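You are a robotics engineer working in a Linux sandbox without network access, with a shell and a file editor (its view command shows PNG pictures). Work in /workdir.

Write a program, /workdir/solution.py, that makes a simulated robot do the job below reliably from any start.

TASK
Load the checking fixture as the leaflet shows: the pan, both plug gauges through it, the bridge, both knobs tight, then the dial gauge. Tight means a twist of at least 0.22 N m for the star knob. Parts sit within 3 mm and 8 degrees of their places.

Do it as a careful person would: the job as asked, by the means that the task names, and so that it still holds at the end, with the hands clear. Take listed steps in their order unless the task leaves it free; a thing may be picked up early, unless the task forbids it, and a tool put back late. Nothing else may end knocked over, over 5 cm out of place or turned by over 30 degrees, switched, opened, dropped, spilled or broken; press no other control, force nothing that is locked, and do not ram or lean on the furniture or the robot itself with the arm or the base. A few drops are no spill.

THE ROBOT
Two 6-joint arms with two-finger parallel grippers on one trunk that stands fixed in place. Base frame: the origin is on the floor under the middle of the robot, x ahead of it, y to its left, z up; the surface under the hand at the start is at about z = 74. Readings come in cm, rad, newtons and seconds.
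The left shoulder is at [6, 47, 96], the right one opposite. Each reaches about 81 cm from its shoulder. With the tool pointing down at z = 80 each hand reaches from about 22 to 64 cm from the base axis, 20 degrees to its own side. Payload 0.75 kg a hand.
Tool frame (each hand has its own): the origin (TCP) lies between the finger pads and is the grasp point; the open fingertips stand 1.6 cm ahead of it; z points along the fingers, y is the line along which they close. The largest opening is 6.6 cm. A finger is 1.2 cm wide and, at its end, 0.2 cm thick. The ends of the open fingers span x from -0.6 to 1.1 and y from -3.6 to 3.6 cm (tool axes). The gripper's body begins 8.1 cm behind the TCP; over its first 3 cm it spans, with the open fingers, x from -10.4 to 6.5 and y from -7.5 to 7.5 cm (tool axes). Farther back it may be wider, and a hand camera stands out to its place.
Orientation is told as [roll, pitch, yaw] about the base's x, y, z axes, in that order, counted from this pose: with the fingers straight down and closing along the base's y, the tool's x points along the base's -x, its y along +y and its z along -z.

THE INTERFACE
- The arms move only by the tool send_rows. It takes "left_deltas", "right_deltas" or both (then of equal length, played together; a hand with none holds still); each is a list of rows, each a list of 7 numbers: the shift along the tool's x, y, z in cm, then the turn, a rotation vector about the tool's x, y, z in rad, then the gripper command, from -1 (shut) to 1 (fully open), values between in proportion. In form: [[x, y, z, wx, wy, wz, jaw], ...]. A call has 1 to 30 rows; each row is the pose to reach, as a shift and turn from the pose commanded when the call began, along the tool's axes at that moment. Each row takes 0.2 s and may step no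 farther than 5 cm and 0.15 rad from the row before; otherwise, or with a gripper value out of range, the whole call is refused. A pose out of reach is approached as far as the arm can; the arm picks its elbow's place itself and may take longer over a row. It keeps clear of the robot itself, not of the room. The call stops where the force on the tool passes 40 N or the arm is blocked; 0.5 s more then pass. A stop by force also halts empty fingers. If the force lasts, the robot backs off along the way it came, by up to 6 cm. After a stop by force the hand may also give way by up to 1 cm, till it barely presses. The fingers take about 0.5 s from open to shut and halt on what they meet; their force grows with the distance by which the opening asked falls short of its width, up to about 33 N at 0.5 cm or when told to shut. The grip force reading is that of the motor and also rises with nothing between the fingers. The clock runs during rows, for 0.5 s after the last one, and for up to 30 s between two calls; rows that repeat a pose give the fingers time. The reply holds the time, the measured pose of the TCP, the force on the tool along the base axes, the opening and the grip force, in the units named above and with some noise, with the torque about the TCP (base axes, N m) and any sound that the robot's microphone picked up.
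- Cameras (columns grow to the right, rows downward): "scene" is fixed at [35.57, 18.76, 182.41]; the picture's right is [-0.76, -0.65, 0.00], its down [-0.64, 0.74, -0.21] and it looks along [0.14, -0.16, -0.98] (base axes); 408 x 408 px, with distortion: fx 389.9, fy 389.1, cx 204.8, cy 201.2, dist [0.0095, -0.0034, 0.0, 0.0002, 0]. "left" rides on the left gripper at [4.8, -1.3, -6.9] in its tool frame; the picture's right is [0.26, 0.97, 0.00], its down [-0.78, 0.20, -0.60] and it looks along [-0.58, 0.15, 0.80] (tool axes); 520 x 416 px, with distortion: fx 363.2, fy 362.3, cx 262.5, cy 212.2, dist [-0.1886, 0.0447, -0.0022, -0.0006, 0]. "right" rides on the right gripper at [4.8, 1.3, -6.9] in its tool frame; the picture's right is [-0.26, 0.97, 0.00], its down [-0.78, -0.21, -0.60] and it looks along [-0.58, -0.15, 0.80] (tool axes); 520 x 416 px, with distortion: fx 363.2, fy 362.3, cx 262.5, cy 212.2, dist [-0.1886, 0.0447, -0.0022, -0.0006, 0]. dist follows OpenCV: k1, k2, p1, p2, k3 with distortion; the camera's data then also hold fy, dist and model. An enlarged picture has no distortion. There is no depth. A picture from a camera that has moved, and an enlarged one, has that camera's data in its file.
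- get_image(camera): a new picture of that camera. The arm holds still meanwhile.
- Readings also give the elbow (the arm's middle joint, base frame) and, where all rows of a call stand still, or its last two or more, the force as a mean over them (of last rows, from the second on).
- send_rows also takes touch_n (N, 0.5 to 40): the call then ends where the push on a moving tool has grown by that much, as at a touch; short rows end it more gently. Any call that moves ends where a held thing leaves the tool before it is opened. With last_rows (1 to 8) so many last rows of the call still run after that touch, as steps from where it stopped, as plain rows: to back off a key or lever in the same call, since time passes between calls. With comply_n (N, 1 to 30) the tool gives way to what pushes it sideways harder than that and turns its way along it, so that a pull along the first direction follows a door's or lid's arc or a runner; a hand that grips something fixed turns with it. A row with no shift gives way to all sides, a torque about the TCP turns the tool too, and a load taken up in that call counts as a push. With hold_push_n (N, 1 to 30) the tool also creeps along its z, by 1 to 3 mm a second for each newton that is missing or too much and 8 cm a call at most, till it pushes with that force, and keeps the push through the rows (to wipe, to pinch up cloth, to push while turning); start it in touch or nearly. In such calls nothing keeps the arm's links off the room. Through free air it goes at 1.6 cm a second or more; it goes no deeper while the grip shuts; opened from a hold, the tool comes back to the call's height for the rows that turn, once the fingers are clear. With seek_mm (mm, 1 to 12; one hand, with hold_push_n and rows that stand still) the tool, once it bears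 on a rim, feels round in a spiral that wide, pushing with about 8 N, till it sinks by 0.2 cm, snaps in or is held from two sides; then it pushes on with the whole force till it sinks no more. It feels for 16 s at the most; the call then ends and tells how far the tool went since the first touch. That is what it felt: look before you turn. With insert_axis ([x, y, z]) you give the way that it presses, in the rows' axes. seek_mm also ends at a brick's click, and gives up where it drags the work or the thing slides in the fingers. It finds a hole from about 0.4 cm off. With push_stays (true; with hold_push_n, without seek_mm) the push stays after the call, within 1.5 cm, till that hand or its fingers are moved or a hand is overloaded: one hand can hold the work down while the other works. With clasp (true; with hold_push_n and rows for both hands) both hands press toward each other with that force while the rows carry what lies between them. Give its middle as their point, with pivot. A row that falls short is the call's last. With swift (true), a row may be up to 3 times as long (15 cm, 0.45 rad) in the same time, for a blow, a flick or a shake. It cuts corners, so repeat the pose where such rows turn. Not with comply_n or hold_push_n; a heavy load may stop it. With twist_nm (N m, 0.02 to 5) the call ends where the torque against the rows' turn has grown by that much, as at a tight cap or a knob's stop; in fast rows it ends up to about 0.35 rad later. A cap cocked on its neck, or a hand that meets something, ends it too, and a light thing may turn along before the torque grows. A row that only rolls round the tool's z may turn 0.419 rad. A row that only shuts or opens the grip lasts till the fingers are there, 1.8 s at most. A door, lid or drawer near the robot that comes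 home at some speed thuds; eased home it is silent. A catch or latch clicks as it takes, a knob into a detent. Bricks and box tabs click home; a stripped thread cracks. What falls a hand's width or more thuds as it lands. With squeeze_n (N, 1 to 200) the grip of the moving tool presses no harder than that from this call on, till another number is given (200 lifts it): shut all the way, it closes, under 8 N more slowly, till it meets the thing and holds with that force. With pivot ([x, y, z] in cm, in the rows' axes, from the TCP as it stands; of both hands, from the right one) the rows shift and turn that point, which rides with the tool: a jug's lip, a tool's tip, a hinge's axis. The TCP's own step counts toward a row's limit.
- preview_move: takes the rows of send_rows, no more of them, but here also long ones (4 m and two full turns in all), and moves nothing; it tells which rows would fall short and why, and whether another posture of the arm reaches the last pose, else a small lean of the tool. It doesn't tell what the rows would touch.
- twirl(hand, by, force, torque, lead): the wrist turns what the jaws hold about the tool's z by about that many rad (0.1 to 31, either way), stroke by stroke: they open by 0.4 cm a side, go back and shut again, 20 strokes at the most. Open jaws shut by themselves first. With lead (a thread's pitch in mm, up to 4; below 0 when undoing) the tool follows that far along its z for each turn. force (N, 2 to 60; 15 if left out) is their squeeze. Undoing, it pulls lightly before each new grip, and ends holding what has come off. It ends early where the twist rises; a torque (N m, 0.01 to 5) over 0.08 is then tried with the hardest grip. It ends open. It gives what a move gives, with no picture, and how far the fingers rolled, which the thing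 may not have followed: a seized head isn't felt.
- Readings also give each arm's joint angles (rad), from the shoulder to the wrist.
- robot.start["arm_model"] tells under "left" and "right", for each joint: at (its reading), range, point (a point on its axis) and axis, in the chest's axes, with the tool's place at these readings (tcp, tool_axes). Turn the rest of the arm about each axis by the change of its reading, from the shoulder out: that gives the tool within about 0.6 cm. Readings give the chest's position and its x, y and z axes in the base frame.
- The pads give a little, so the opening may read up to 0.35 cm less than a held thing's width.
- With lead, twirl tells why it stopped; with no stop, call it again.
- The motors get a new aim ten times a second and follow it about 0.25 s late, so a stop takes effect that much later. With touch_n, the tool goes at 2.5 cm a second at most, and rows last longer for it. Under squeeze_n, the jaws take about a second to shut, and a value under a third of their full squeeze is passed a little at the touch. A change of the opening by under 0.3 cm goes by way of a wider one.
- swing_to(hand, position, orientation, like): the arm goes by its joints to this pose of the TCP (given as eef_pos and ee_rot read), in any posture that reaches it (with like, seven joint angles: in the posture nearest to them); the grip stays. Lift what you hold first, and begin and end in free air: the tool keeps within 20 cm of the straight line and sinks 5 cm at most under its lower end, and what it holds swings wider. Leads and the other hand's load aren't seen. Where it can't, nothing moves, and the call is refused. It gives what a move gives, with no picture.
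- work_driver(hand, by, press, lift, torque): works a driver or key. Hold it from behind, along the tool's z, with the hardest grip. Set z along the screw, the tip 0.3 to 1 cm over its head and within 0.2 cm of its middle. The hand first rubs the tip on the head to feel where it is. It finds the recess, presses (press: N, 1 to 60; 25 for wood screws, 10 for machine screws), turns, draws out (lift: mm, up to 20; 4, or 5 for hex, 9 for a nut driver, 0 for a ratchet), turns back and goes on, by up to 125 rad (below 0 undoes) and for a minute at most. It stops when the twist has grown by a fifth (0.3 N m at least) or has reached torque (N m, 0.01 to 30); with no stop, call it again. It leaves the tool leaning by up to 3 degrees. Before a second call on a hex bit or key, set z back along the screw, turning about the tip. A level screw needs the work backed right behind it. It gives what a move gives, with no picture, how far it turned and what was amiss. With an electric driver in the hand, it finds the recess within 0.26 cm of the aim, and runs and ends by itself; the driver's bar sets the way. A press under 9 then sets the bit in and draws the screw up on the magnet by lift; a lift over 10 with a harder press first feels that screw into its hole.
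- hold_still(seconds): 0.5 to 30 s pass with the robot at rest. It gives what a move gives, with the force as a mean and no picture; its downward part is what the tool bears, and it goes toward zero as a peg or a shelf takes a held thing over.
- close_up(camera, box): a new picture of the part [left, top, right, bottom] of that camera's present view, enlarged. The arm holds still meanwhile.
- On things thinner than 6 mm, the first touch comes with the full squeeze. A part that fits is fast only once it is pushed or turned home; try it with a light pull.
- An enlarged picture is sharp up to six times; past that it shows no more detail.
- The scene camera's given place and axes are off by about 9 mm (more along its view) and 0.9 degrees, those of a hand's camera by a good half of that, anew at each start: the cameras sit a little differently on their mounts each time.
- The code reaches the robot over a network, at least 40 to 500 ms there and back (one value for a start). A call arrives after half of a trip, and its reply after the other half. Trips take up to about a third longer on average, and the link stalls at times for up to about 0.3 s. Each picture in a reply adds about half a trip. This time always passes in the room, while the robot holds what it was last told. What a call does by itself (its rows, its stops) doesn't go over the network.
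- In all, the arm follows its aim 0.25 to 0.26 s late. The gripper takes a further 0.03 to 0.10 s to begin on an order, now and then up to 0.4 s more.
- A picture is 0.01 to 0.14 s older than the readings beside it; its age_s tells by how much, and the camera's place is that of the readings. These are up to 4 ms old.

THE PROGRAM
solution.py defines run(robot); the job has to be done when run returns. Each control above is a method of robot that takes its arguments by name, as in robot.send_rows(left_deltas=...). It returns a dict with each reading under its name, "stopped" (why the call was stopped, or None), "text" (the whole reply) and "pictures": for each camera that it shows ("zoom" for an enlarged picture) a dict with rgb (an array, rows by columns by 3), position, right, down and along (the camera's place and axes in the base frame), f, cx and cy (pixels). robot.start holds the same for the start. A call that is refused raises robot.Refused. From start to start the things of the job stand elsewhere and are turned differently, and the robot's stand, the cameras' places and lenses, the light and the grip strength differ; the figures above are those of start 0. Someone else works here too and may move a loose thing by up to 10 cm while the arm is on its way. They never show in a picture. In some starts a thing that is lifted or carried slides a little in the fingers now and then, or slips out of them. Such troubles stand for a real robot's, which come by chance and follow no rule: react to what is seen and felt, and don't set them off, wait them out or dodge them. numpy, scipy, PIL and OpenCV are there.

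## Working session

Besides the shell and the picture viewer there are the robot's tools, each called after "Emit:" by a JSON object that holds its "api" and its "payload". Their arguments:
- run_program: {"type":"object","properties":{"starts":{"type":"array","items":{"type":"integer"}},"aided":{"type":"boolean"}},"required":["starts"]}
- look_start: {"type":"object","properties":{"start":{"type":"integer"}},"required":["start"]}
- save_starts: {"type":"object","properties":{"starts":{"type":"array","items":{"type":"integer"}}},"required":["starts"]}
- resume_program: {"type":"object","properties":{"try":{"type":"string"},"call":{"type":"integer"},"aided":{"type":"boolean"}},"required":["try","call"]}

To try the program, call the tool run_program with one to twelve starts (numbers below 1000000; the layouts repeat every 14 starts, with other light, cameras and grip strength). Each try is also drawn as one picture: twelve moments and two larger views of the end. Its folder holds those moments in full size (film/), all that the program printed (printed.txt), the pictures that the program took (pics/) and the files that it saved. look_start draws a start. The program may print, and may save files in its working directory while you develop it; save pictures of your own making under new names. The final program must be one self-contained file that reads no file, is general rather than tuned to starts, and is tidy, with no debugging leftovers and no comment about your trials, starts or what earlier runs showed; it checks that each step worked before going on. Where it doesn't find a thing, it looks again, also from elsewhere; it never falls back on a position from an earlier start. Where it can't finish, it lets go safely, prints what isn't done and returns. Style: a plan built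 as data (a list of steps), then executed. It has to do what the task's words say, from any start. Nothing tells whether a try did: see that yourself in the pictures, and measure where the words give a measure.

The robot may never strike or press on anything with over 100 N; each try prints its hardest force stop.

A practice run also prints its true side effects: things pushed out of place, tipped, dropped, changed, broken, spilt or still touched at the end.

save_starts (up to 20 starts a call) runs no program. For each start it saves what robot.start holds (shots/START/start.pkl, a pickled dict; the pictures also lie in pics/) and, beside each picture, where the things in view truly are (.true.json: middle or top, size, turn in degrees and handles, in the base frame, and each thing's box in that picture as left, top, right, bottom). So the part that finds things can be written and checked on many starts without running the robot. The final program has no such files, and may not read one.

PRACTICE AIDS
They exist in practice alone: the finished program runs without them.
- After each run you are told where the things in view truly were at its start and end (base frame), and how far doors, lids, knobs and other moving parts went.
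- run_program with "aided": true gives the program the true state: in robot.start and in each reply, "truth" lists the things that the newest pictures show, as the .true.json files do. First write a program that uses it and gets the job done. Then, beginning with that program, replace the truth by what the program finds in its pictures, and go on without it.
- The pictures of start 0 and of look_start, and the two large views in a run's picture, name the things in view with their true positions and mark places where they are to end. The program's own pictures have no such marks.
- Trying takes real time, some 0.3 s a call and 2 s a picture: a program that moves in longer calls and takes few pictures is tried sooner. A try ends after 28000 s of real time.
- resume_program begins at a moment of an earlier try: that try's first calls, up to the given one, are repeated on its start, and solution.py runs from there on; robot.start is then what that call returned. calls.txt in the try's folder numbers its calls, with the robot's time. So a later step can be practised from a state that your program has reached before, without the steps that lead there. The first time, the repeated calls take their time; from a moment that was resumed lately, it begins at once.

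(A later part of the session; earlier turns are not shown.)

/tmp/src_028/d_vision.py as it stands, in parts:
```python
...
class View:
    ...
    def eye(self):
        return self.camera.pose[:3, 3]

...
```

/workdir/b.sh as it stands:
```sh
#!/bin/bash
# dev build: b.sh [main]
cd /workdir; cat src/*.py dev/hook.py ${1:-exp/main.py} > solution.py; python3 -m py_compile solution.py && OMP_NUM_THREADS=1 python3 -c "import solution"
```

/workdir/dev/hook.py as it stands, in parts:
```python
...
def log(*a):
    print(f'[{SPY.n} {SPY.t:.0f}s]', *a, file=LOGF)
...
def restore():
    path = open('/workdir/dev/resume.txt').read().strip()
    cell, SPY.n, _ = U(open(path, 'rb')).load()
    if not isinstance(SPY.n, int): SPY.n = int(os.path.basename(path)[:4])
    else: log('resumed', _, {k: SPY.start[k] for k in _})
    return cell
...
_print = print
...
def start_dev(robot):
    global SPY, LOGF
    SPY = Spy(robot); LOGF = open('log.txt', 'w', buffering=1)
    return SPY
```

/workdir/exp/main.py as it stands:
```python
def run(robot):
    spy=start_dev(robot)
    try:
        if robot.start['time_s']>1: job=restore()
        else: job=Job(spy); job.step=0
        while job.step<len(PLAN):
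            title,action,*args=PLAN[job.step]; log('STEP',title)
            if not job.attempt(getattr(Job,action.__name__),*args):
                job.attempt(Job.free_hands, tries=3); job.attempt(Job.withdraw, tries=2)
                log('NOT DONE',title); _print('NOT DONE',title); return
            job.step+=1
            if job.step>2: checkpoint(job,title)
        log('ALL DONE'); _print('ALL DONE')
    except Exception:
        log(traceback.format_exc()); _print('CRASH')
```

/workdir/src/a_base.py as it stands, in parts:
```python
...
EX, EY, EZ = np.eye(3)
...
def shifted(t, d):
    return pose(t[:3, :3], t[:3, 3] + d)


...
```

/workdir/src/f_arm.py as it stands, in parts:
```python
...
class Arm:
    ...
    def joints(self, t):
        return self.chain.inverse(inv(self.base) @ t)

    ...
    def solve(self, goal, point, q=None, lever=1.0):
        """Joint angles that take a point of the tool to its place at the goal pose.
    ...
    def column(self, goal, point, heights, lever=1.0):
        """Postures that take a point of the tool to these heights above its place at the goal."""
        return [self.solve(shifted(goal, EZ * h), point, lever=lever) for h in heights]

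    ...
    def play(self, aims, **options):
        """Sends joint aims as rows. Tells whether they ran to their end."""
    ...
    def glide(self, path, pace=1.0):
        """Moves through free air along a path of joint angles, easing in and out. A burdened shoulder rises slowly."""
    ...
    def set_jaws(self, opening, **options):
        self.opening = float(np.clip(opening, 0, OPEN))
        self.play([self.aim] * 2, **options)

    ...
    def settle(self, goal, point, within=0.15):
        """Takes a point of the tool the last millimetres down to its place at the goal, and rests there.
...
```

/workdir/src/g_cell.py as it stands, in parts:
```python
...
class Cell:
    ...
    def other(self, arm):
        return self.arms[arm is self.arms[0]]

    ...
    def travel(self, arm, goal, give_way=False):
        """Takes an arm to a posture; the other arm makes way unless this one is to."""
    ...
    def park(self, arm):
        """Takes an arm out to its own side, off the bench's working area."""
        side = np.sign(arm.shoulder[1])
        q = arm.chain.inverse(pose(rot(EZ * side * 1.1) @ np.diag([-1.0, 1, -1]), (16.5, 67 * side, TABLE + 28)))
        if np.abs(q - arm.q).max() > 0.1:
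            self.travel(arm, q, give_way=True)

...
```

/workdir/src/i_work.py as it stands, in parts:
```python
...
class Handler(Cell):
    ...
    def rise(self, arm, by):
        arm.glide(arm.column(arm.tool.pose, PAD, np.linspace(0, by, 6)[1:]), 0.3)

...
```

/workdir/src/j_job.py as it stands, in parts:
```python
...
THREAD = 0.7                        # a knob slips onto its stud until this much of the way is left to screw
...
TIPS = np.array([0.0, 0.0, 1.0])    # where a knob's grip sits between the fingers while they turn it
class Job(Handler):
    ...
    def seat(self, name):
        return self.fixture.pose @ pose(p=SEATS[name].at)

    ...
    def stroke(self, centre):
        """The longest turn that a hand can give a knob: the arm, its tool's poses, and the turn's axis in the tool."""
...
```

```bash
cd /workdir; cut -d']' -f2- runs/030_start229/log.txt | cut -c1-140 | tail -n +2
```

```text
 stroke left 110 [0.28 0.   0.96] lean [20.2  21.96 19.87]
 settle 2 [-0.09 -0.35 -1.27]
 l open turn -0.0 twist -0.06 T [0.2, 0.1, 0.01] F [6.5, -6.4, 0.5] w 5.59 171.0
 l shut turn 0.0 twist -0.05 T [0.44, 0.23, 0.12] F [7.6, -9.0, 2.5] w 3.25 171.0
 l 0 turn 2.3 twist 0.12 T [0.34, 0.15, 0.25] F [11.5, -12.8, 1.6] w 3.24 171.0
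 l 1 turn 4.6 twist 0.23 T [0.19, 0.1, 0.32] F [10.1, -12.0, 2.6] w 3.23 170.0
 l 2 turn 7.5 twist 0.21 T [0.23, 0.13, 0.31] F [11.8, -13.3, -0.2] w 3.23 169.0
 l 3 turn 10.2 twist 0.27 T [0.09, 0.13, 0.32] F [13.0, -14.3, 0.2] w 3.23 166.0
 l 4 turn 13.0 twist 0.27 T [0.2, 0.25, 0.35] F [10.8, -12.1, 2.0] w 3.23 164.0
 l 5 turn 15.9 twist 0.27 T [0.24, 0.19, 0.36] F [11.4, -12.5, 0.7] w 3.23 161.0
 l 6 turn 18.9 twist 0.27 T [0.15, 0.15, 0.33] F [9.7, -11.1, -0.8] w 3.23 159.0
 l 7 turn 21.3 twist 0.29 T [0.1, 0.23, 0.32] F [11.6, -12.1, -0.3] w 3.23 156.0
 l 8 turn 24.5 twist 0.31 T [0.09, 0.06, 0.36] F [7.6, -8.3, -2.6] w 3.23 
 l 9 turn 27.3 twist 0.26 T [0.29, 0.15, 0.36] F [10.2, -11.7, 0.7] w 3.23 151.0
 l 10 turn 30.1 twist 0.31 T [0.32, 0.08, 0.43] F [10.8, -11.4, 0.5] w 3.24 
 l 11 turn 32.9 twist 0.31 T [0.34, 0.0, 0.44] F [4.2, -5.2, -2.9] w 3.24 
 l 12 turn 35.4 twist 0.38 T [0.12, 0.25, 0.4] F [7.9, -8.8, 0.8] w 3.24 145.0
 l 13 turn 38.1 twist 0.32 T [0.12, 0.23, 0.34] F [7.5, -8.1, 1.8] w 3.24 
 l 14 turn 41.3 twist 0.39 T [0.07, 0.09, 0.42] F [6.2, -6.5, 0.5] w 3.25 
 l 15 turn 44.1 twist 0.34 T [0.1, 0.14, 0.36] F [6.2, -7.2, 0.8] w 3.29 140.0
 l 16 turn 47.2 twist 0.25 T [0.11, 0.19, 0.26] F [4.9, -5.3, 0.1] w 3.3 
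 l 17 turn 50.7 twist 0.19 T [-0.02, -0.21, 0.24] F [-3.3, 2.0, -0.1] w 3.3 
 l 18 turn 53.6 twist 0.15 T [-0.1, -0.13, 0.16] F [-8.7, 7.6, 0.5] w 3.29 139.0
 l 19 turn 56.6 twist 0.13 T [0.0, -0.11, 0.16] F [-8.2, 7.4, -0.4] w 3.25 
 l 20 turn 59.5 twist 0.13 T [0.03, 0.03, 0.14] F [-7.3, 5.3, 0.3] w 3.23 
 l 21 turn 62.1 twist 0.16 T [-0.08, -0.14, 0.19] F [-10.3, 8.8, 0.1] w 3.21 139.0
 l 22 turn 64.9 twist 0.15 T [-0.16, -0.11, 0.15] F [-12.0, 11.1, 0.8] w 3.19 
 l 23 turn 67.4 twist 0.28 T [-0.11, -0.13, 0.31] F [-13.5, 11.1, 0.2] w 3.19 
 l 24 turn 70.0 twist 0.33 T [-0.07, -0.15, 0.38] F [-14.5, 11.9, 0.7] w 3.21 138.0
 l 25 turn 72.7 twist 0.36 T [-0.07, -0.04, 0.38] F [-14.2, 10.9, -1.1] w 3.23 
 l 26 turn 75.8 twist 0.37 T [0.14, 0.3, 0.33] F [-9.9, 7.8, 0.0] w 3.24 
 l 27 turn 78.4 twist 0.38 T [-0.04, 0.04, 0.38] F [-10.4, 9.9, 0.1] w 3.25 137.0
 l open turn 79.8 twist -0.00 T [-0.1, -0.16, 0.03] F [-8.7, 8.3, -1.4] w 5.55 137.0
 stroke right 300 [0. 0. 1.] lean [0. 0. 0.]
 settle 2 [-0.63  0.94 -0.96]
 r open turn -0.0 twist 0.01 T [-0.05, 0.18, 0.02] F [5.3, 2.7, -1.1] w 5.59 132.0
 r shut turn 0.2 twist 0.02 T [-0.32, 0.12, 0.04] F [4.2, 2.4, 0.5] w 3.21 132.0
 r 0 turn 1.5 twist 0.26 T [0.08, -0.15, 0.25] F [-4.2, -4.2, 0.3] w 3.19 132.0
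 r 1 turn 4.0 twist 0.42 T [0.04, -0.02, 0.42] F [-3.5, -2.0, -0.7] w 3.19 132.0
 r 2 turn 6.7 twist 0.52 T [0.12, 0.07, 0.52] F [0.1, -1.5, 0.8] w 3.23 132.0
 r 3 turn 9.8 twist 0.41 T [-0.11, 0.07, 0.42] F [4.8, 2.5, 0.1] w 3.24 132.0
 r 4 turn 12.6 twist 0.44 T [-0.04, 0.09, 0.45] F [6.9, 2.3, -0.7] w 3.25 132.0
 r 5 turn 15.8 twist 0.40 T [-0.12, 0.19, 0.42] F [10.7, 5.6, -0.1] w 3.29 132.0
 r 6 turn 19.2 twist 0.28 T [0.04, -0.04, 0.28] F [3.4, -0.8, 0.1] w 3.25 132.0
 r 7 turn 20.9 twist 0.52 T [-0.05, -0.21, 0.51] F [0.5, -1.2, -1.6] w 3.24 132.0
 r 8 turn 24.4 twist 0.35 T [-0.13, -0.03, 0.35] F [4.1, 0.2, -0.5] w 3.19 
 r 9 turn 27.5 twist 0.38 T [0.05, -0.05, 0.38] F [5.1, -0.3, 0.3] w 3.18 131.0
 r 10 turn 30.1 twist 0.41 T [-0.01, -0.04, 0.41] F [4.9, -1.0, -1.5] w 3.18 
 r 11 turn 33.0 twist 0.42 T [-0.02, 0.03, 0.42] F [6.7, 0.1, 0.4] w 3.18 
 r 12 turn 35.5 twist 0.47 T [-0.03, -0.02, 0.47] F [9.2, 0.4, 0.2] w 3.13 131.0
 r 13 turn 37.5 twist 0.72 T [-0.04, -0.06, 0.72] F [8.0, -0.7, -0.7] w 3.12 
 r 14 turn 42.5 twist 0.18 T [0.11, -0.21, 0.17] F [-0.3, -6.7, -3.1] w 2.95 
 r 15 turn 45.0 twist 0.33 T [0.1, -0.22, 0.32] F [2.8, -5.2, -1.2] w 2.91 131.0
 r 16 turn 47.8 twist 0.34 T [-0.33, 0.16, 0.36] F [15.2, 1.8, 2.5] w 2.86 
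 r 17 turn 50.5 twist 0.33 T [-0.01, -0.29, 0.32] F [-4.3, -9.5, -3.7] w 2.81 
 r 18 turn 52.5 twist 0.52 T [-0.3, 0.2, 0.54] F [11.2, -0.4, -0.4] w 2.81 131.0
 r 19 turn 57.2 twist 0.18 T [0.01, -0.25, 0.17] F [0.4, -7.2, -0.1] w 2.62 
 r 20 turn 60.1 twist 0.18 T [-0.26, 0.16, 0.2] F [6.5, -3.6, 0.6] w 2.5 
 r 21 turn 62.4 twist 0.30 T [-0.15, -0.03, 0.3] F [6.4, -4.1, 6.2] w 2.43 131.0
 r 22 turn 65.6 twist 0.22 T [0.12, -0.04, 0.21] F [-7.6, -12.8, 0.0] w 2.33 
 r 23 turn 67.7 twist 0.39 T [-0.05, -0.05, 0.39] F [-3.4, -10.2, 0.2] w 2.29 
 r 24 turn 72.2 twist 0.06 T [-0.13, 0.36, 0.08] F [4.7, -8.0, 5.8] w 2.06 131.0
 r 25 turn 74.8 twist 0.16 T [0.11, 0.06, 0.16] F [-4.9, -13.4, 3.5] w 1.91 
 r 26 turn 77.5 twist 0.23 T [0.11, -0.02, 0.22] F [-6.5, -14.4, 7.1] w 1.78 
 r 27 turn 80.5 twist 0.20 T [0.11, 0.04, 0.2] F [-9.1, -15.1, 5.5] w 1.66 131.0
 r open turn 80.0 twist 0.05 T [-0.13, 0.13, 0.06] F [-3.1, -2.2, -0.4] w 5.55 131.0
```

```bash
cd /workdir && cat > exp/tight.py <<'E'
def run(robot):
    spy=start_dev(robot)
    try:
        job=restore()
        for name in ('right knob',):
            down=shifted(job.seat(name),-EZ*THREAD)
            arm,tools,axis=job.stroke(down[:3,3]+EZ*1.45); tools=tools[20:]
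            job.park(job.other(arm)); arm.opening=5.6
            job.travel(arm,arm.solve(shifted(tools[0],EZ*4.0),TIPS,arm.joints(tools[0])))
            arm.glide(arm.column(tools[0],TIPS,[3.0,2.0,1.0,0.3]),0.15); arm.settle(tools[0],TIPS,0.2)
            q0=arm.q[5]
            def state(tag,pic=True):
                r=spy.last; T=r[arm.name+'_wrist_torque']; F=r[arm.name+'_wrist_force']; k={}
                if pic:
                    r=spy.get_image(camera=arm.name)
                    ks=[t for t in r['truth'] if 'knob' in t['name']]
                    k=min(ks,key=lambda t:np.linalg.norm(np.array(t['centre'])-down[:3,3])) if ks else {}
                log(tag,f'turn {np.degrees(arm.q[5]-q0):.1f} lag {np.degrees(arm.aim[5]-arm.reading[5]):.2f} twist {arm.twist:.2f} F {np.hypot(*F[:2]):.0f} w {arm.width}',k.get('yaw',''))
            state('open'); arm.set_jaws(0.0); state('shut')
            e=np.eye(6)[5]
            for i,d in enumerate([-0.04]*10+[-0.1]*8+[-0.2]*5+[0.2]*5+[0.1]*8+[0.04]*14):
                arm.play([arm.aim+e*d/2,arm.aim+e*d]); state(i,i%2==0)
            arm.set_jaws(5.6); state('open'); job.rise(arm,5.0)
    except Exception:
        log(traceback.format_exc()); _print('CRASH')
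E
./b.sh exp/tight.py
```

```text
(no output)
```

Emit:
{"api": "resume_program", "payload": {"try": "028_start229", "call": 868, "aided": true}}

```text
start 229: the program ran to its end; ended at 1971 s after 87 calls; force stops 0; side effects: none; picture: runs/031_start229/film.png
truly, at the start (base frame, cm): cover pan middle [47.9, 23.6, 75.4], turned 60.0 degrees; round plug gauge middle [62.6, -32.8, 74.9], turned 95.0 degrees; square plug gauge middle [67.2, -25.0, 76.2], turned -20.0 degrees; clamp bridge middle [64.6, 9.3, 74.6], turned 84.0 degrees; dial gauge middle [39.5, -23.7, 75.3], turned 134.0 degrees; star knob middle [53.1, -34.0, 76.6], turned 133.0 degrees; star knob middle [47.2, -45.4, 75.2], turned -7.0 degrees
truly, at the end (base frame, cm): cover pan middle [52.0, -6.0, 78.6], turned -90.0 degrees; round plug gauge middle [49.2, -1.5, 78.4], turned 18.0 degrees; square plug gauge middle [54.8, -10.5, 78.4], turned 0.0 degrees; clamp bridge middle [51.9, -6.1, 80.6], turned -90.0 degrees; dial gauge middle [39.5, -23.7, 75.3], turned 134.0 degrees; star knob middle [52.0, -16.6, 82.2], turned 134.0 degrees; star knob middle [52.0, 4.6, 82.2], turned 171.0 degrees; leaflet middle [81.4, -4.0, 87.3], turned -92.0 degrees
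```

```bash
cd /workdir; cut -d']' -f2- runs/031_start229/log.txt | cut -c1-140 | tail -n +2; grep -h -E "turned \(" runs/028_*/log.txt | awk '{s=0; for(i=6;i<=NF;i++){split($i,a,":"); s+=a[1]}; printf "%d(%d) ", s, NF-5; if(NR%3==0)print ""}'
```

```text
 stroke right 300 [0. 0. 1.] lean [0. 0. 0.]
 settle 3 [0.48 1.23 1.64]
 open turn 0.0 lag 0.13 twist -0.02 F 8 w 5.59 132.0
 shut turn -0.0 lag 0.14 twist 0.03 F 3 w 3.3 132.0
 0 turn -1.1 lag -1.06 twist -0.31 F 9 w 3.3 132.0
 1 turn -3.2 lag -1.24 twist -0.34 F 2 w 3.3 
 2 turn -5.6 lag -1.15 twist -0.31 F 2 w 3.3 133.0
 3 turn -8.2 lag -0.82 twist -0.26 F 1 w 3.29 
 4 turn -10.5 lag -0.82 twist -0.18 F 1 w 3.27 133.0
 5 turn -12.7 lag -0.90 twist -0.18 F 1 w 3.25 
 6 turn -15.4 lag -0.47 twist -0.21 F 2 w 3.23 133.0
 7 turn -17.0 lag -1.17 twist -0.32 F 1 w 3.21 
 8 turn -18.8 lag -1.69 twist -0.36 F 1 w 3.21 134.0
 9 turn -21.0 lag -1.77 twist -0.46 F 3 w 3.21 
 10 turn -26.9 lag -1.59 twist -0.44 F 10 w 3.25 135.0
 11 turn -31.9 lag -2.32 twist -0.60 F 4 w 3.29 
 12 turn -38.3 lag -1.65 twist -0.37 F 15 w 3.24 136.0
 13 turn -44.0 lag -1.70 twist -0.44 F 15 w 3.19 
 14 turn -50.9 lag -0.54 twist -0.08 F 7 w 3.21 136.0
 15 turn -56.1 lag -1.05 twist -0.30 F 2 w 3.23 
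 16 turn -61.1 lag -1.79 twist -0.42 F 8 w 3.25 137.0
 17 turn -66.7 lag -1.92 twist -0.54 F 12 w 3.29 
 18 turn -79.8 lag -0.27 twist -0.04 F 4 w 3.23 137.0
 19 turn -90.1 lag -1.41 twist -0.37 F 5 w 3.25 
 20 turn -101.7 lag -1.27 twist -0.25 F 11 w 3.24 138.0
 21 turn -113.5 lag -0.93 twist -0.22 F 12 w 3.23 
 22 turn -124.1 lag -1.78 twist -0.46 F 9 w 3.25 139.0
 23 turn -115.6 lag 1.19 twist 0.21 F 7 w 3.23 
 24 turn -104.9 lag 1.92 twist 0.43 F 10 w 3.25 139.0
 25 turn -93.2 lag 1.68 twist 0.34 F 20 w 3.21 
 26 turn -82.8 lag 2.72 twist 0.59 F 18 w 3.19 138.0
 27 turn -70.5 lag 1.92 twist 0.39 F 19 w 3.19 
 28 turn -65.1 lag 2.21 twist 0.40 F 12 w 3.21 138.0
 29 turn -59.6 lag 2.44 twist 0.48 F 16 w 3.19 
 30 turn -52.5 lag 1.06 twist 0.18 F 9 w 3.21 138.0
 31 turn -47.4 lag 1.70 twist 0.37 F 10 w 3.23 
 32 turn -42.5 lag 2.54 twist 0.53 F 6 w 3.27 137.0
 33 turn -36.5 lag 2.26 twist 0.47 F 8 w 3.29 
 34 turn -30.6 lag 2.09 twist 0.43 F 14 w 3.21 137.0
 35 turn -23.5 lag 0.72 twist 0.03 F 3 w 3.23 
 36 turn -21.4 lag 0.93 twist 0.07 F 5 w 3.21 137.0
 37 turn -19.4 lag 1.24 twist 0.24 F 15 w 3.21 
 38 turn -17.6 lag 1.70 twist 0.32 F 6 w 3.23 136.0
 39 turn -15.6 lag 1.94 twist 0.41 F 7 w 3.23 
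 40 turn -13.7 lag 2.37 twist 0.47 F 3 w 3.25 136.0
 41 turn -11.1 lag 2.11 twist 0.47 F 14 w 3.27 
 42 turn -9.2 lag 2.48 twist 0.49 F 3 w 3.29 136.0
 43 turn -7.2 lag 2.76 twist 0.53 F 1 w 3.29 
 44 turn -3.3 lag 1.17 twist 0.27 F 11 w 3.25 135.0
 45 turn -2.0 lag 2.15 twist 0.38 F 10 w 3.25 
 46 turn 0.9 lag 1.51 twist 0.27 F 12 w 3.21 135.0
 47 turn 3.3 lag 1.40 twist 0.28 F 12 w 3.19 
 48 turn 5.3 lag 1.72 twist 0.32 F 12 w 3.18 135.0
 49 turn 7.4 lag 1.94 twist 0.41 F 12 w 3.18 
 open turn 8.8 lag 0.50 twist 0.04 F 3 w 5.58 134.0
2010(7) 2248(11) 107(2) 
2009(7) 3258(27) 93(2) 
2010(7) 2269(11) 115(2) 
2342(19) 2239(11) 122(2) 
2331(17) 2259(12) 125(2) 
2012(7) 2279(11) 119(2) 
2358(19) 2253(11) 118(2) 
2010(7) 2256(11) 156(3) 
2010(7) 2247(11) 117(2) 
2011(7) 2236(11) 119(2) 
2010(7) 2254(11) 112(2) 
2009(7) 2259(11) 133(3) 
```

```bash
cd /workdir && sed -i "s/for name in ('right knob',)/for name in ('left knob',)/; s/tools=tools\[20:\]/tools=tools[3:]/; s/job.park(job.other(arm)); //; s/e=np.eye(6)\[5\]/e=-np.eye(6)[5]/; s/\[-0.04\]\*10+.*\*14/[0.2]*3+[0.1]*7+[0.04]*22+[-0.05]*16/" exp/tight.py && sed -i "s/        job=restore()/        job=restore(); job.arms[1].glide([job.arms[1].raised(job.arms[1].q,0.5)])/" exp/tight.py && echo /workdir/runs/025_start221/dbg/0487_gauge_grip.pkl > dev/resume.txt; grep stroke runs/025_start221/log.txt; ./b.sh exp/tight.py
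```

```text
[408 609s] stroke right 300 [0. 0. 1.] lean [5. 5. 5.]
```

```bash
cd /workdir && sed -i "s/e=-np.eye(6)\[5\]/e=np.eye(6)[5]/; s/        job=restore();.*/        job=restore(); a=job.arms[1]; a.set_jaws(5.6); job.things.remove(a.held); a.held=None/" exp/tight.py && ./b.sh exp/tight.py
```

```text
(no output)
```

Emit:
{"api": "resume_program", "payload": {"try": "025_start221", "call": 487, "aided": true}}

```text
start 221: the program ran to its end; ended at 820 s after 83 calls; force stops 0; side effects: none; picture: runs/032_start221/film.png
truly, at the start (base frame, cm): cover pan middle [37.3, 15.4, 75.4], turned -4.0 degrees; round plug gauge middle [38.9, -21.0, 76.2], turned 65.0 degrees; square plug gauge middle [64.2, -23.7, 76.2], turned 2.0 degrees; clamp bridge middle [42.7, -3.5, 74.6], turned 9.0 degrees; dial gauge middle [45.7, -43.7, 76.1], turned -91.0 degrees; star knob middle [48.2, -53.6, 76.6], turned 90.0 degrees; star knob middle [41.2, -33.4, 75.0], turned -148.0 degrees
truly, at the end (base frame, cm): cover pan middle [52.0, -21.0, 78.6], turned -90.0 degrees; round plug gauge middle [49.2, -16.5, 78.4], turned -20.0 degrees; square plug gauge middle [54.8, -25.5, 78.4], turned 0.0 degrees; clamp bridge middle [52.1, -21.0, 80.6], turned 90.0 degrees; dial gauge middle [45.7, -43.7, 76.1], turned -91.0 degrees; star knob middle [52.0, -10.4, 82.2], turned -85.0 degrees; star knob middle [41.1, -33.5, 75.0], turned -149.0 degrees; leaflet middle [81.3, -20.3, 87.3], turned -84.0 degrees
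```

```bash
cd /workdir; cut -d']' -f2- runs/032_start221/log.txt | cut -c1-140
```

```text
 stroke right 300 [0. 0. 1.] lean [4. 4. 4.]
 settle 2 [ 0.4  -0.42  1.87]
 open turn 0.0 lag -0.08 twist 0.01 F 3 w 5.62 -10.0
 shut turn 0.0 lag -0.09 twist -0.01 F 16 w 3.25 -9.0
 0 turn 10.8 lag 0.58 twist 0.11 F 4 w 3.25 -20.0
 1 turn 22.0 lag 0.83 twist 0.11 F 8 w 3.25 
 2 turn 33.5 lag 0.82 twist 0.10 F 1 w 3.25 -43.0
 3 turn 39.5 lag 0.53 twist 0.08 F 9 w 3.25 
 4 turn 45.3 lag 0.49 twist 0.03 F 10 w 3.25 -54.0
 5 turn 50.9 lag 0.59 twist 0.05 F 14 w 3.25 
 6 turn 56.4 lag 0.82 twist 0.04 F 3 w 3.23 -65.0
 7 turn 62.4 lag 0.53 twist 0.07 F 10 w 3.23 
 8 turn 67.8 lag 0.88 twist 0.08 F 14 w 3.23 -76.0
 9 turn 73.9 lag 0.52 twist 0.09 F 19 w 3.23 
 10 turn 76.2 lag 0.49 twist 0.06 F 12 w 3.23 -85.0
 11 turn 78.1 lag 0.87 twist 0.08 F 11 w 3.23 
 12 turn 80.8 lag 0.46 twist 0.04 F 11 w 3.21 -89.0
 13 turn 83.1 lag 0.46 twist 0.02 F 7 w 3.21 
 14 turn 85.1 lag 0.75 twist 0.07 F 7 w 3.21 -93.0
 15 turn 87.6 lag 0.53 twist 0.04 F 8 w 3.21 
 16 turn 90.0 lag 0.45 twist 0.06 F 13 w 3.21 -98.0
 17 turn 92.3 lag 0.42 twist 0.04 F 8 w 3.21 
 18 turn 94.3 lag 0.75 twist 0.09 F 15 w 3.21 -102.0
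 19 turn 96.8 lag 0.51 twist 0.12 F 7 w 3.21 
 20 turn 99.0 lag 0.63 twist 0.06 F 13 w 3.21 -107.0
 21 turn 101.3 lag 0.57 twist 0.06 F 17 w 3.21 
 22 turn 103.7 lag 0.49 twist 0.07 F 7 w 3.21 -111.0
 23 turn 106.2 lag 0.31 twist 0.06 F 7 w 3.21 
 24 turn 108.2 lag 0.59 twist 0.09 F 6 w 3.21 -115.0
 25 turn 110.3 lag 0.77 twist 0.06 F 6 w 3.21 
 26 turn 112.9 lag 0.49 twist 0.06 F 2 w 3.19 -120.0
 27 turn 115.1 lag 0.60 twist 0.08 F 2 w 3.19 
 28 turn 117.1 lag 0.88 twist 0.08 F 11 w 3.19 -124.0
 29 turn 119.5 lag 0.77 twist 0.08 F 12 w 3.19 
 30 turn 122.2 lag 0.36 twist 0.06 F 7 w 3.19 -129.0
 31 turn 124.1 lag 0.72 twist 0.07 F 4 w 3.19 
 32 turn 122.1 lag -0.16 twist -0.10 F 0 w 3.19 -129.0
 33 turn 119.4 lag -0.31 twist -0.06 F 1 w 3.19 
 34 turn 116.8 lag -0.58 twist -0.07 F 14 w 3.19 -123.0
 35 turn 113.5 lag -0.14 twist -0.04 F 3 w 3.19 
 36 turn 110.9 lag -0.38 twist -0.06 F 10 w 3.19 -117.0
 37 turn 107.8 lag -0.17 twist -0.09 F 14 w 3.19 
 38 turn 105.3 lag -0.51 twist -0.06 F 17 w 3.19 -112.0
 39 turn 102.2 lag -0.28 twist -0.05 F 5 w 3.19 
 40 turn 99.3 lag -0.26 twist -0.11 F 17 w 3.19 -106.0
 41 turn 96.7 lag -0.49 twist -0.03 F 14 w 3.21 
 42 turn 93.6 lag -0.30 twist -0.07 F 10 w 3.21 -100.0
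 43 turn 90.9 lag -0.45 twist -0.08 F 12 w 3.21 
 44 turn 88.0 lag -0.40 twist -0.08 F 5 w 3.21 -94.0
 45 turn 85.1 lag -0.39 twist -0.06 F 2 w 3.21 
 46 turn 82.2 lag -0.35 twist -0.06 F 9 w 3.21 -88.0
 47 turn 79.4 lag -0.41 twist -0.08 F 1 w 3.21 
 open turn 79.2 lag -0.21 twist -0.04 F 3 w 5.6 -85.0
```

```bash
cd /workdir && wc -l src/*.py && cat src/j_job.py
```

```text
   138 src/a_base.py
   178 src/b_solids.py
   171 src/c_things.py
   206 src/d_vision.py
   170 src/e_find.py
   285 src/f_arm.py
   270 src/g_cell.py
   204 src/h_plan.py
   352 src/i_work.py
   293 src/j_job.py
  2267 total


# ---------------------------------------------------------------- the job
class Seat:
    """Where in the fixture a kind of part goes."""

    def __init__(self, kind, at):
        self.kind, self.at = kind, np.array(at)


THREAD = 0.7                        # a knob slips onto its stud until this much of the way is left to screw
LEAD = 0.125 / (2 * np.pi)          # and then sinks this much for each rad
TWIST = 0.28                        # N m that a knob has to hold against, with a margin over what is asked
KNOB_FOOT = BUSH_TOP + 2.8 + BRIDGE_TOP
SEATS = {"pan": Seat(PAN, (0, 0, BUSH_TOP)),
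         "round plug": Seat(ROUND_PLUG, (*ROUND_AT, BUSH_TOP + PAN_FLOOR - 1.2)),
         "square plug": Seat(SQUARE_PLUG, (*SQUARE_AT, BUSH_TOP + PAN_FLOOR - 1.2)),
         "bridge": Seat(BRIDGE, (0, 0, BUSH_TOP + 2.8)),
         "left knob": Seat(KNOB, (0, STUD_Y, KNOB_FOOT + THREAD)),
         "right knob": Seat(KNOB, (0, -STUD_Y, KNOB_FOOT + THREAD)),
         "dial": Seat(DIAL, (0, 0, KNOB_FOOT - 3.78))}
TIPS = np.array([0.0, 0.0, 1.0])    # where a knob's grip sits between the fingers while they turn it


class Job(Handler):
    def __init__(self, robot):
        super().__init__(robot)
        self.seated = {}

    def seat(self, name):
        return self.fixture.pose @ pose(p=SEATS[name].at)

    def loose(self, kinds=LOOSE):
        return [t for t in self.besides(*self.seated.values()) if t.kind in kinds]

    def cost(self, part, name, aside=False):
        route = Route(self, part, self.seat(name), aside)
        route.first()
        return route.total

    def first_seat(self, part):
        return next(name for name, seat in SEATS.items() if seat.kind is part.kind and name not in self.seated)

    def sits(self, part, name):
        """Whether a part, as last seen, is in a seat."""
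        seat = self.seat(name)
        return (np.linalg.norm(part.middle - apply(seat, part.shape.centre)) < 0.3
                and min(gap(part.pose, seat @ turn)[1] for turn in HANDLING[part.kind].alike) < 0.13)

    def move(self, part, name, aside=False):
        """Takes a part one grip farther on its way. Tells whether that put it into its seat."""
        seat, arm = self.seat(name), next((arm for arm in self.arms if arm.held is part), None)
        if arm is None:
            route = Route(self, part, seat, aside)
            choice = route.first()
            arm = self.arms[choice[1]] if choice else self.nearest_arm(part.middle)
            self.inspect(arm, part, arm.joints(route.tool(choice)) if choice else None)
            if self.sits(part, name):
                return True
            route = Route(self, part, seat, aside)
            choice = route.first()
            if choice is None:
                self.make_room(part)
                raise Trouble(f"the {part.kind.name} was hemmed in")
            arm = self.arms[choice[1]]
            self.pick(route, choice)
        return self.put(arm, seat, aside) and self.sits(part, name)

    def make_room(self, part):
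        """Takes the nearest loose thing away from a part that can't be gripped, or else slides the part clear."""
        near = {t: room_between([part], [t], 4.0) for t in self.loose() if t is not part}
        for other in sorted(near, key=near.get):
            if near[other] < 4.0 and np.isfinite(self.cost(other, self.first_seat(other), aside=True)):
                self.move(other, self.first_seat(other), aside=True)
                return
        if not (HANDLING[part.kind].drags and self.drag(part) or self.shove(part)):
            self.forget(part, "can't be taken where it lies")

    def free_hands(self, keep=None):
        """Sets down what the hands hold, except for one kind of part."""
        for arm in self.arms:
            if arm.held and arm.held.kind is not keep:
                self.move(arm.held, self.first_seat(arm.held), aside=True)

    def fetch_early(self):
        """Brings into the open each part that the loaded fixture would put out of easy reach."""
        self.free_hands()
        if self.missing():
            self.survey()
        lying, later = {part: part.local for part in self.loose()}, {}
        for name, seat in SEATS.items():
            costs = {part: self.cost(part, name) for part in self.loose([seat.kind]) if part not in later}
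            part = min(costs, key=costs.get)
            later[part], part.local = (name, costs[part]), self.seat(name)
        for part, local in lying.items():
            part.local = local
        for part, (name, cost) in later.items():
            if cost > 2.5 and self.cost(part, name, aside=True) <= cost - 1.0:
                self.move(part, name, aside=True)

    def seek(self, name):
        """Searches the bench for a part. One that isn't there may have fallen into its seat: it is looked for there."""
        try:
            self.survey([SEATS[name].kind])
        except Trouble as trouble:
            print("Looking in the fixture:", trouble)
            self.things.append(Thing(SEATS[name].kind, self.seat(name)))

    def install(self, name):
        """Takes a part to its seat, in as many grips as that takes, and sees that it sits there."""
        kind = SEATS[name].kind
        self.free_hands(keep=kind)
        for _ in range(6):
            if not self.loose([kind]):
                self.seek(name)
            parts = [arm.held for arm in self.arms if arm.held] or self.loose([kind])
            part = parts[0] if len(parts) == 1 else min(parts, key=lambda p: self.cost(p, name))
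            if self.move(part, name):
                self.seated[name] = part
                return
        raise Trouble(f"the {kind.name} gets no nearer to its seat")

    # the knobs
    def stroke(self, centre):
        """The longest turn that a hand can give a knob: the arm, its tool's poses, and the turn's axis in the tool."""
        options, around = [], spins(72, -4 * np.pi)
        for arm in self.arms:
            inward = np.cross(unit((centre - arm.shoulder) * [1, 1, 0]), EZ)
            for tip, lean in [(t, 0) for t in range(9)] + [(6, l * i) for l in range(12, 49, 4) for i in SIDES]:
                grip = grip_at(0 * EZ, EY, lean)[:3, :3]
                tools = pose(rot(inward * np.radians(tip)), centre) @ around @ pose(grip, -grip @ TIPS)
                strain, q = arm.strain(tools), arm.joints(tools)
                smooth = np.abs(np.diff(q, axis=0)).max(1) < 0.5
                runs, count = ndimage.label(np.isfinite(strain[1:] + strain[:-1]) & smooth)
                if count:
                    run = np.nonzero(runs == np.bincount(runs)[1:].argmax() + 1)[0][1:]
                    merit = np.log(len(run) + 0.01) - tip / 30 - abs(lean) / 45 - 0.8 * strain[run].max(initial=0)
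                    options.append((merit, arm, tools[run], grip.T @ -EZ))
        obstacles = [b for b in self.obstacles() if b not in self.seated.values() and b is not self.fixture]
        for _, arm, tools, axis in sorted(options, key=lambda o: -o[0]):
            if len(tools) > 3 and all(self.room(arm, q, obstacles, 1.0) >= 1.0 for q in arm.joints(tools[::2])):
                return arm, tools, axis
        raise Trouble("no hand has room to turn the knob")

    def turn_knob(self, arm, tools, axis, left, tight):
        """Turns a knob stroke by stroke till what is left of its way is gone, or, if it is to be tight, till it
        holds against the twist stroke after stroke. Returns how much of the way is left, and whether it got done."""
        span, rolls, held = (len(tools) - 1) * np.pi / 18, axis[2] > 0.999, 0
        for _ in range(80):
            arm.settle(shifted(tools[0], EZ * max(left, 0)), TIPS, 0.2)
            arm.set_jaws(0.0)
            if not 2.7 < arm.width < 3.6 or left < -0.4:
                break
            gripped, starting = apply(arm.tool.pose, TIPS), left > THREAD - 0.2
            if starting:        # till the thread has caught, the knob has to be held down on its stud
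                arm.urge(arm.raised(arm.q, -0.3), arm.SHOULDER)
            near = held or tight and left < span * LEAD
            pace = 0.08 if near else 0.35 if rolls else 0.11
            before, turn = arm.q[5], min(span, 28 * pace, np.inf if tight else max(left / LEAD, pace))
            aims = arm.spin(axis, TIPS, turn, pace)
            roll = aims[-1, 5] - arm.aim[5]
            if not arm.play(aims, twist_nm=TWIST):
                turn *= np.clip((arm.q[5] - before) / roll, 0, 1)
            left, held = left - LEAD * turn, held + 1 if "torque" in arm.stop else 0
            strayed = apply(arm.tool.pose, TIPS) - gripped
            if starting and strayed[2] > 0.3:
                self.press_down(arm, shifted(arm.tool.pose, -strayed), TIPS, THREAD, 0.3)
            arm.rest()
            arm.set_jaws(5.6)
            if not arm.aim_known:
                arm.renew_aim()
            if held > (1 if turn < 0.35 else 3) or not tight and left < 0.01:
                return left, True
            if rolls:
                arm.play([arm.aim + np.eye(6)[5] * (arm.joints(tools[0])[5] - arm.q[5])] * 2)
            else:
                path = arm.joints(pose(p=EZ * (max(left, 0) + 0.3)) @ tools)
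                arm.glide(path[np.abs(path[:, 5] - arm.q[5]).argmin()::-1], 0.9)
        arm.set_jaws(5.6)
        return left, False

    def way_left(self, arm, name):
        """How far above the bridge a knob is seen to stand on its stud; None if it isn't made out there."""
        knob, bridge = self.seated[name], self.seated["bridge"]
        bridge.local = self.seat("bridge")
        views, scene, found = self.anchor(self.close_looks(arm, knob), bridge), self.besides(knob), []
        for drop, turn in product(np.linspace(0, THREAD, 3), spins(3, np.pi / 3)):
            twin = Thing(KNOB, shifted(self.seat(name), -EZ * drop) @ turn)
            found.append((refine(twin, views, scene, levels=(2.2, 7), doubt=0.3) if views else 0.0, twin))
        score, twin = best_of(found)
        off = twin.middle - apply(self.seat(name), twin.shape.centre)
        return off[2] + THREAD if score > SEEN and np.hypot(*off[:2]) < 0.4 else None

    def screw(self, name, tight):
        """Runs a knob down its stud as far as the bridge, and perhaps on till it is tight."""
        if name not in self.seated:
            self.install(name)
        knob, down = self.seated[name], shifted(self.seat(name), -EZ * THREAD)
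        left = knob.pose[2, 3] - down[2, 3]
        left = THREAD if left > THREAD - 0.2 else max(left, 0.0)
        arm, tools, axis = self.stroke(down[:3, 3] + EZ * (1.45 + left))
        self.park(self.other(arm))
        arm.opening = 5.6
        self.travel(arm, arm.solve(shifted(tools[0], EZ * 4.0), TIPS, arm.joints(tools[0])))
        arm.glide(arm.column(tools[0], TIPS, [3.0, 2.0, 1.0, 0.3]), 0.15)
        left, done = self.turn_knob(arm, pose(p=-EZ * left) @ tools, axis, left, tight)
        knob.local = shifted(down, EZ * max(left, 0))
        self.rise(arm, 4.0)
        seen = self.way_left(arm, name)
        if seen is None and not done:
            del self.seated[name]
            self.forget(knob, "is off its stud")
        left = left if seen is None else seen
        if left > (0.2 if tight else 0.06):
            knob.local = shifted(down, EZ * left)
            raise Trouble(f"the {name} isn't down on the bridge yet")
        if not done:
            raise Trouble(f"the {name} still turns")

    # the end
    def withdraw(self):
        """Takes the hands away. What one still holds is first lowered till it bears on something."""
        for arm in self.arms:
            if arm.held:
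                self.press_down(arm, shifted(arm.tool.pose, EZ * (TABLE - arm.held.lowest)), PAD, 0.0, 1.0)
                self.release(arm, arm.width + 2.0)
        for arm in self.arms:
            self.park(arm)

    def look_over(self):
        """Takes the hands away, and sees that every part that shows from overhead is still in its seat."""
        self.withdraw()
        view = self.look(None, self.fixture.middle, 30.0)
        for name, part in self.seated.items():
            edges = Edges(view, part, self.things, 3.0)
            if len(edges.uv) > 12:
                edges.search(4)
                if edges.match(3.0)[2].mean() < SEEN - 0.1:
                    raise Trouble(f"the {name} isn't seen in its seat")

    def recover(self):
        """After a trouble: a part that has left the fingers has to be found anew, first in a seat right below."""
        for arm in self.arms:
            if arm.held:
                arm.rest()
            if arm.held and arm.width < EMPTY:
                part, arm.held = arm.held, None
                part.attach(None)
                fall = (self.seat(self.first_seat(part)) - part.pose)[:3, 3]
                part.local = shifted(part.local, fall)
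                if np.hypot(*fall[:2]) > 1.0:
                    self.things.remove(part)

    def attempt(self, action, *args, tries=14):
        """Does a step, taking it up again after each trouble. Tells whether it got done."""
        for _ in range(tries):
            try:
                self.recover()
                action(self, *args)
                return True
            except (Trouble, self.robot.Refused) as trouble:
                print("Trying again:", trouble)
        return False


PLAN = [
    ("find the fixture", Job.find_fixture),
    ("calibrate the left arm", Job.calibrate, "left"),
    ("calibrate the right arm", Job.calibrate, "right"),
    ("get all parts within reach", Job.fetch_early),
    ("seat the pan", Job.install, "pan"),
    ("put the round plug gauge through the pan", Job.install, "round plug"),
    ("put the square plug gauge through the pan", Job.install, "square plug"),
    ("lay the bridge over the studs", Job.install, "bridge"),
    ("put the left knob on its stud", Job.install, "left knob"),
    ("run the left knob down", Job.screw, "left knob", False),
    ("put the right knob on its stud", Job.install, "right knob"),
    ("tighten the right knob", Job.screw, "right knob", True),
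    ("tighten the left knob", Job.screw, "left knob", True),
    ("stand the dial gauge in the bridge", Job.install, "dial"),
    ("check the loaded fixture", Job.look_over),
]


def run(robot):
    job = Job(robot)
    for number, (_, action, *args) in enumerate(PLAN):
        if not job.attempt(action, *args):
            job.attempt(Job.free_hands, tries=3)
            job.attempt(Job.withdraw, tries=2)
            print("Not done:", "; ".join(step[0] for step in PLAN[number:]))
            return
    print("The fixture is loaded.")
```

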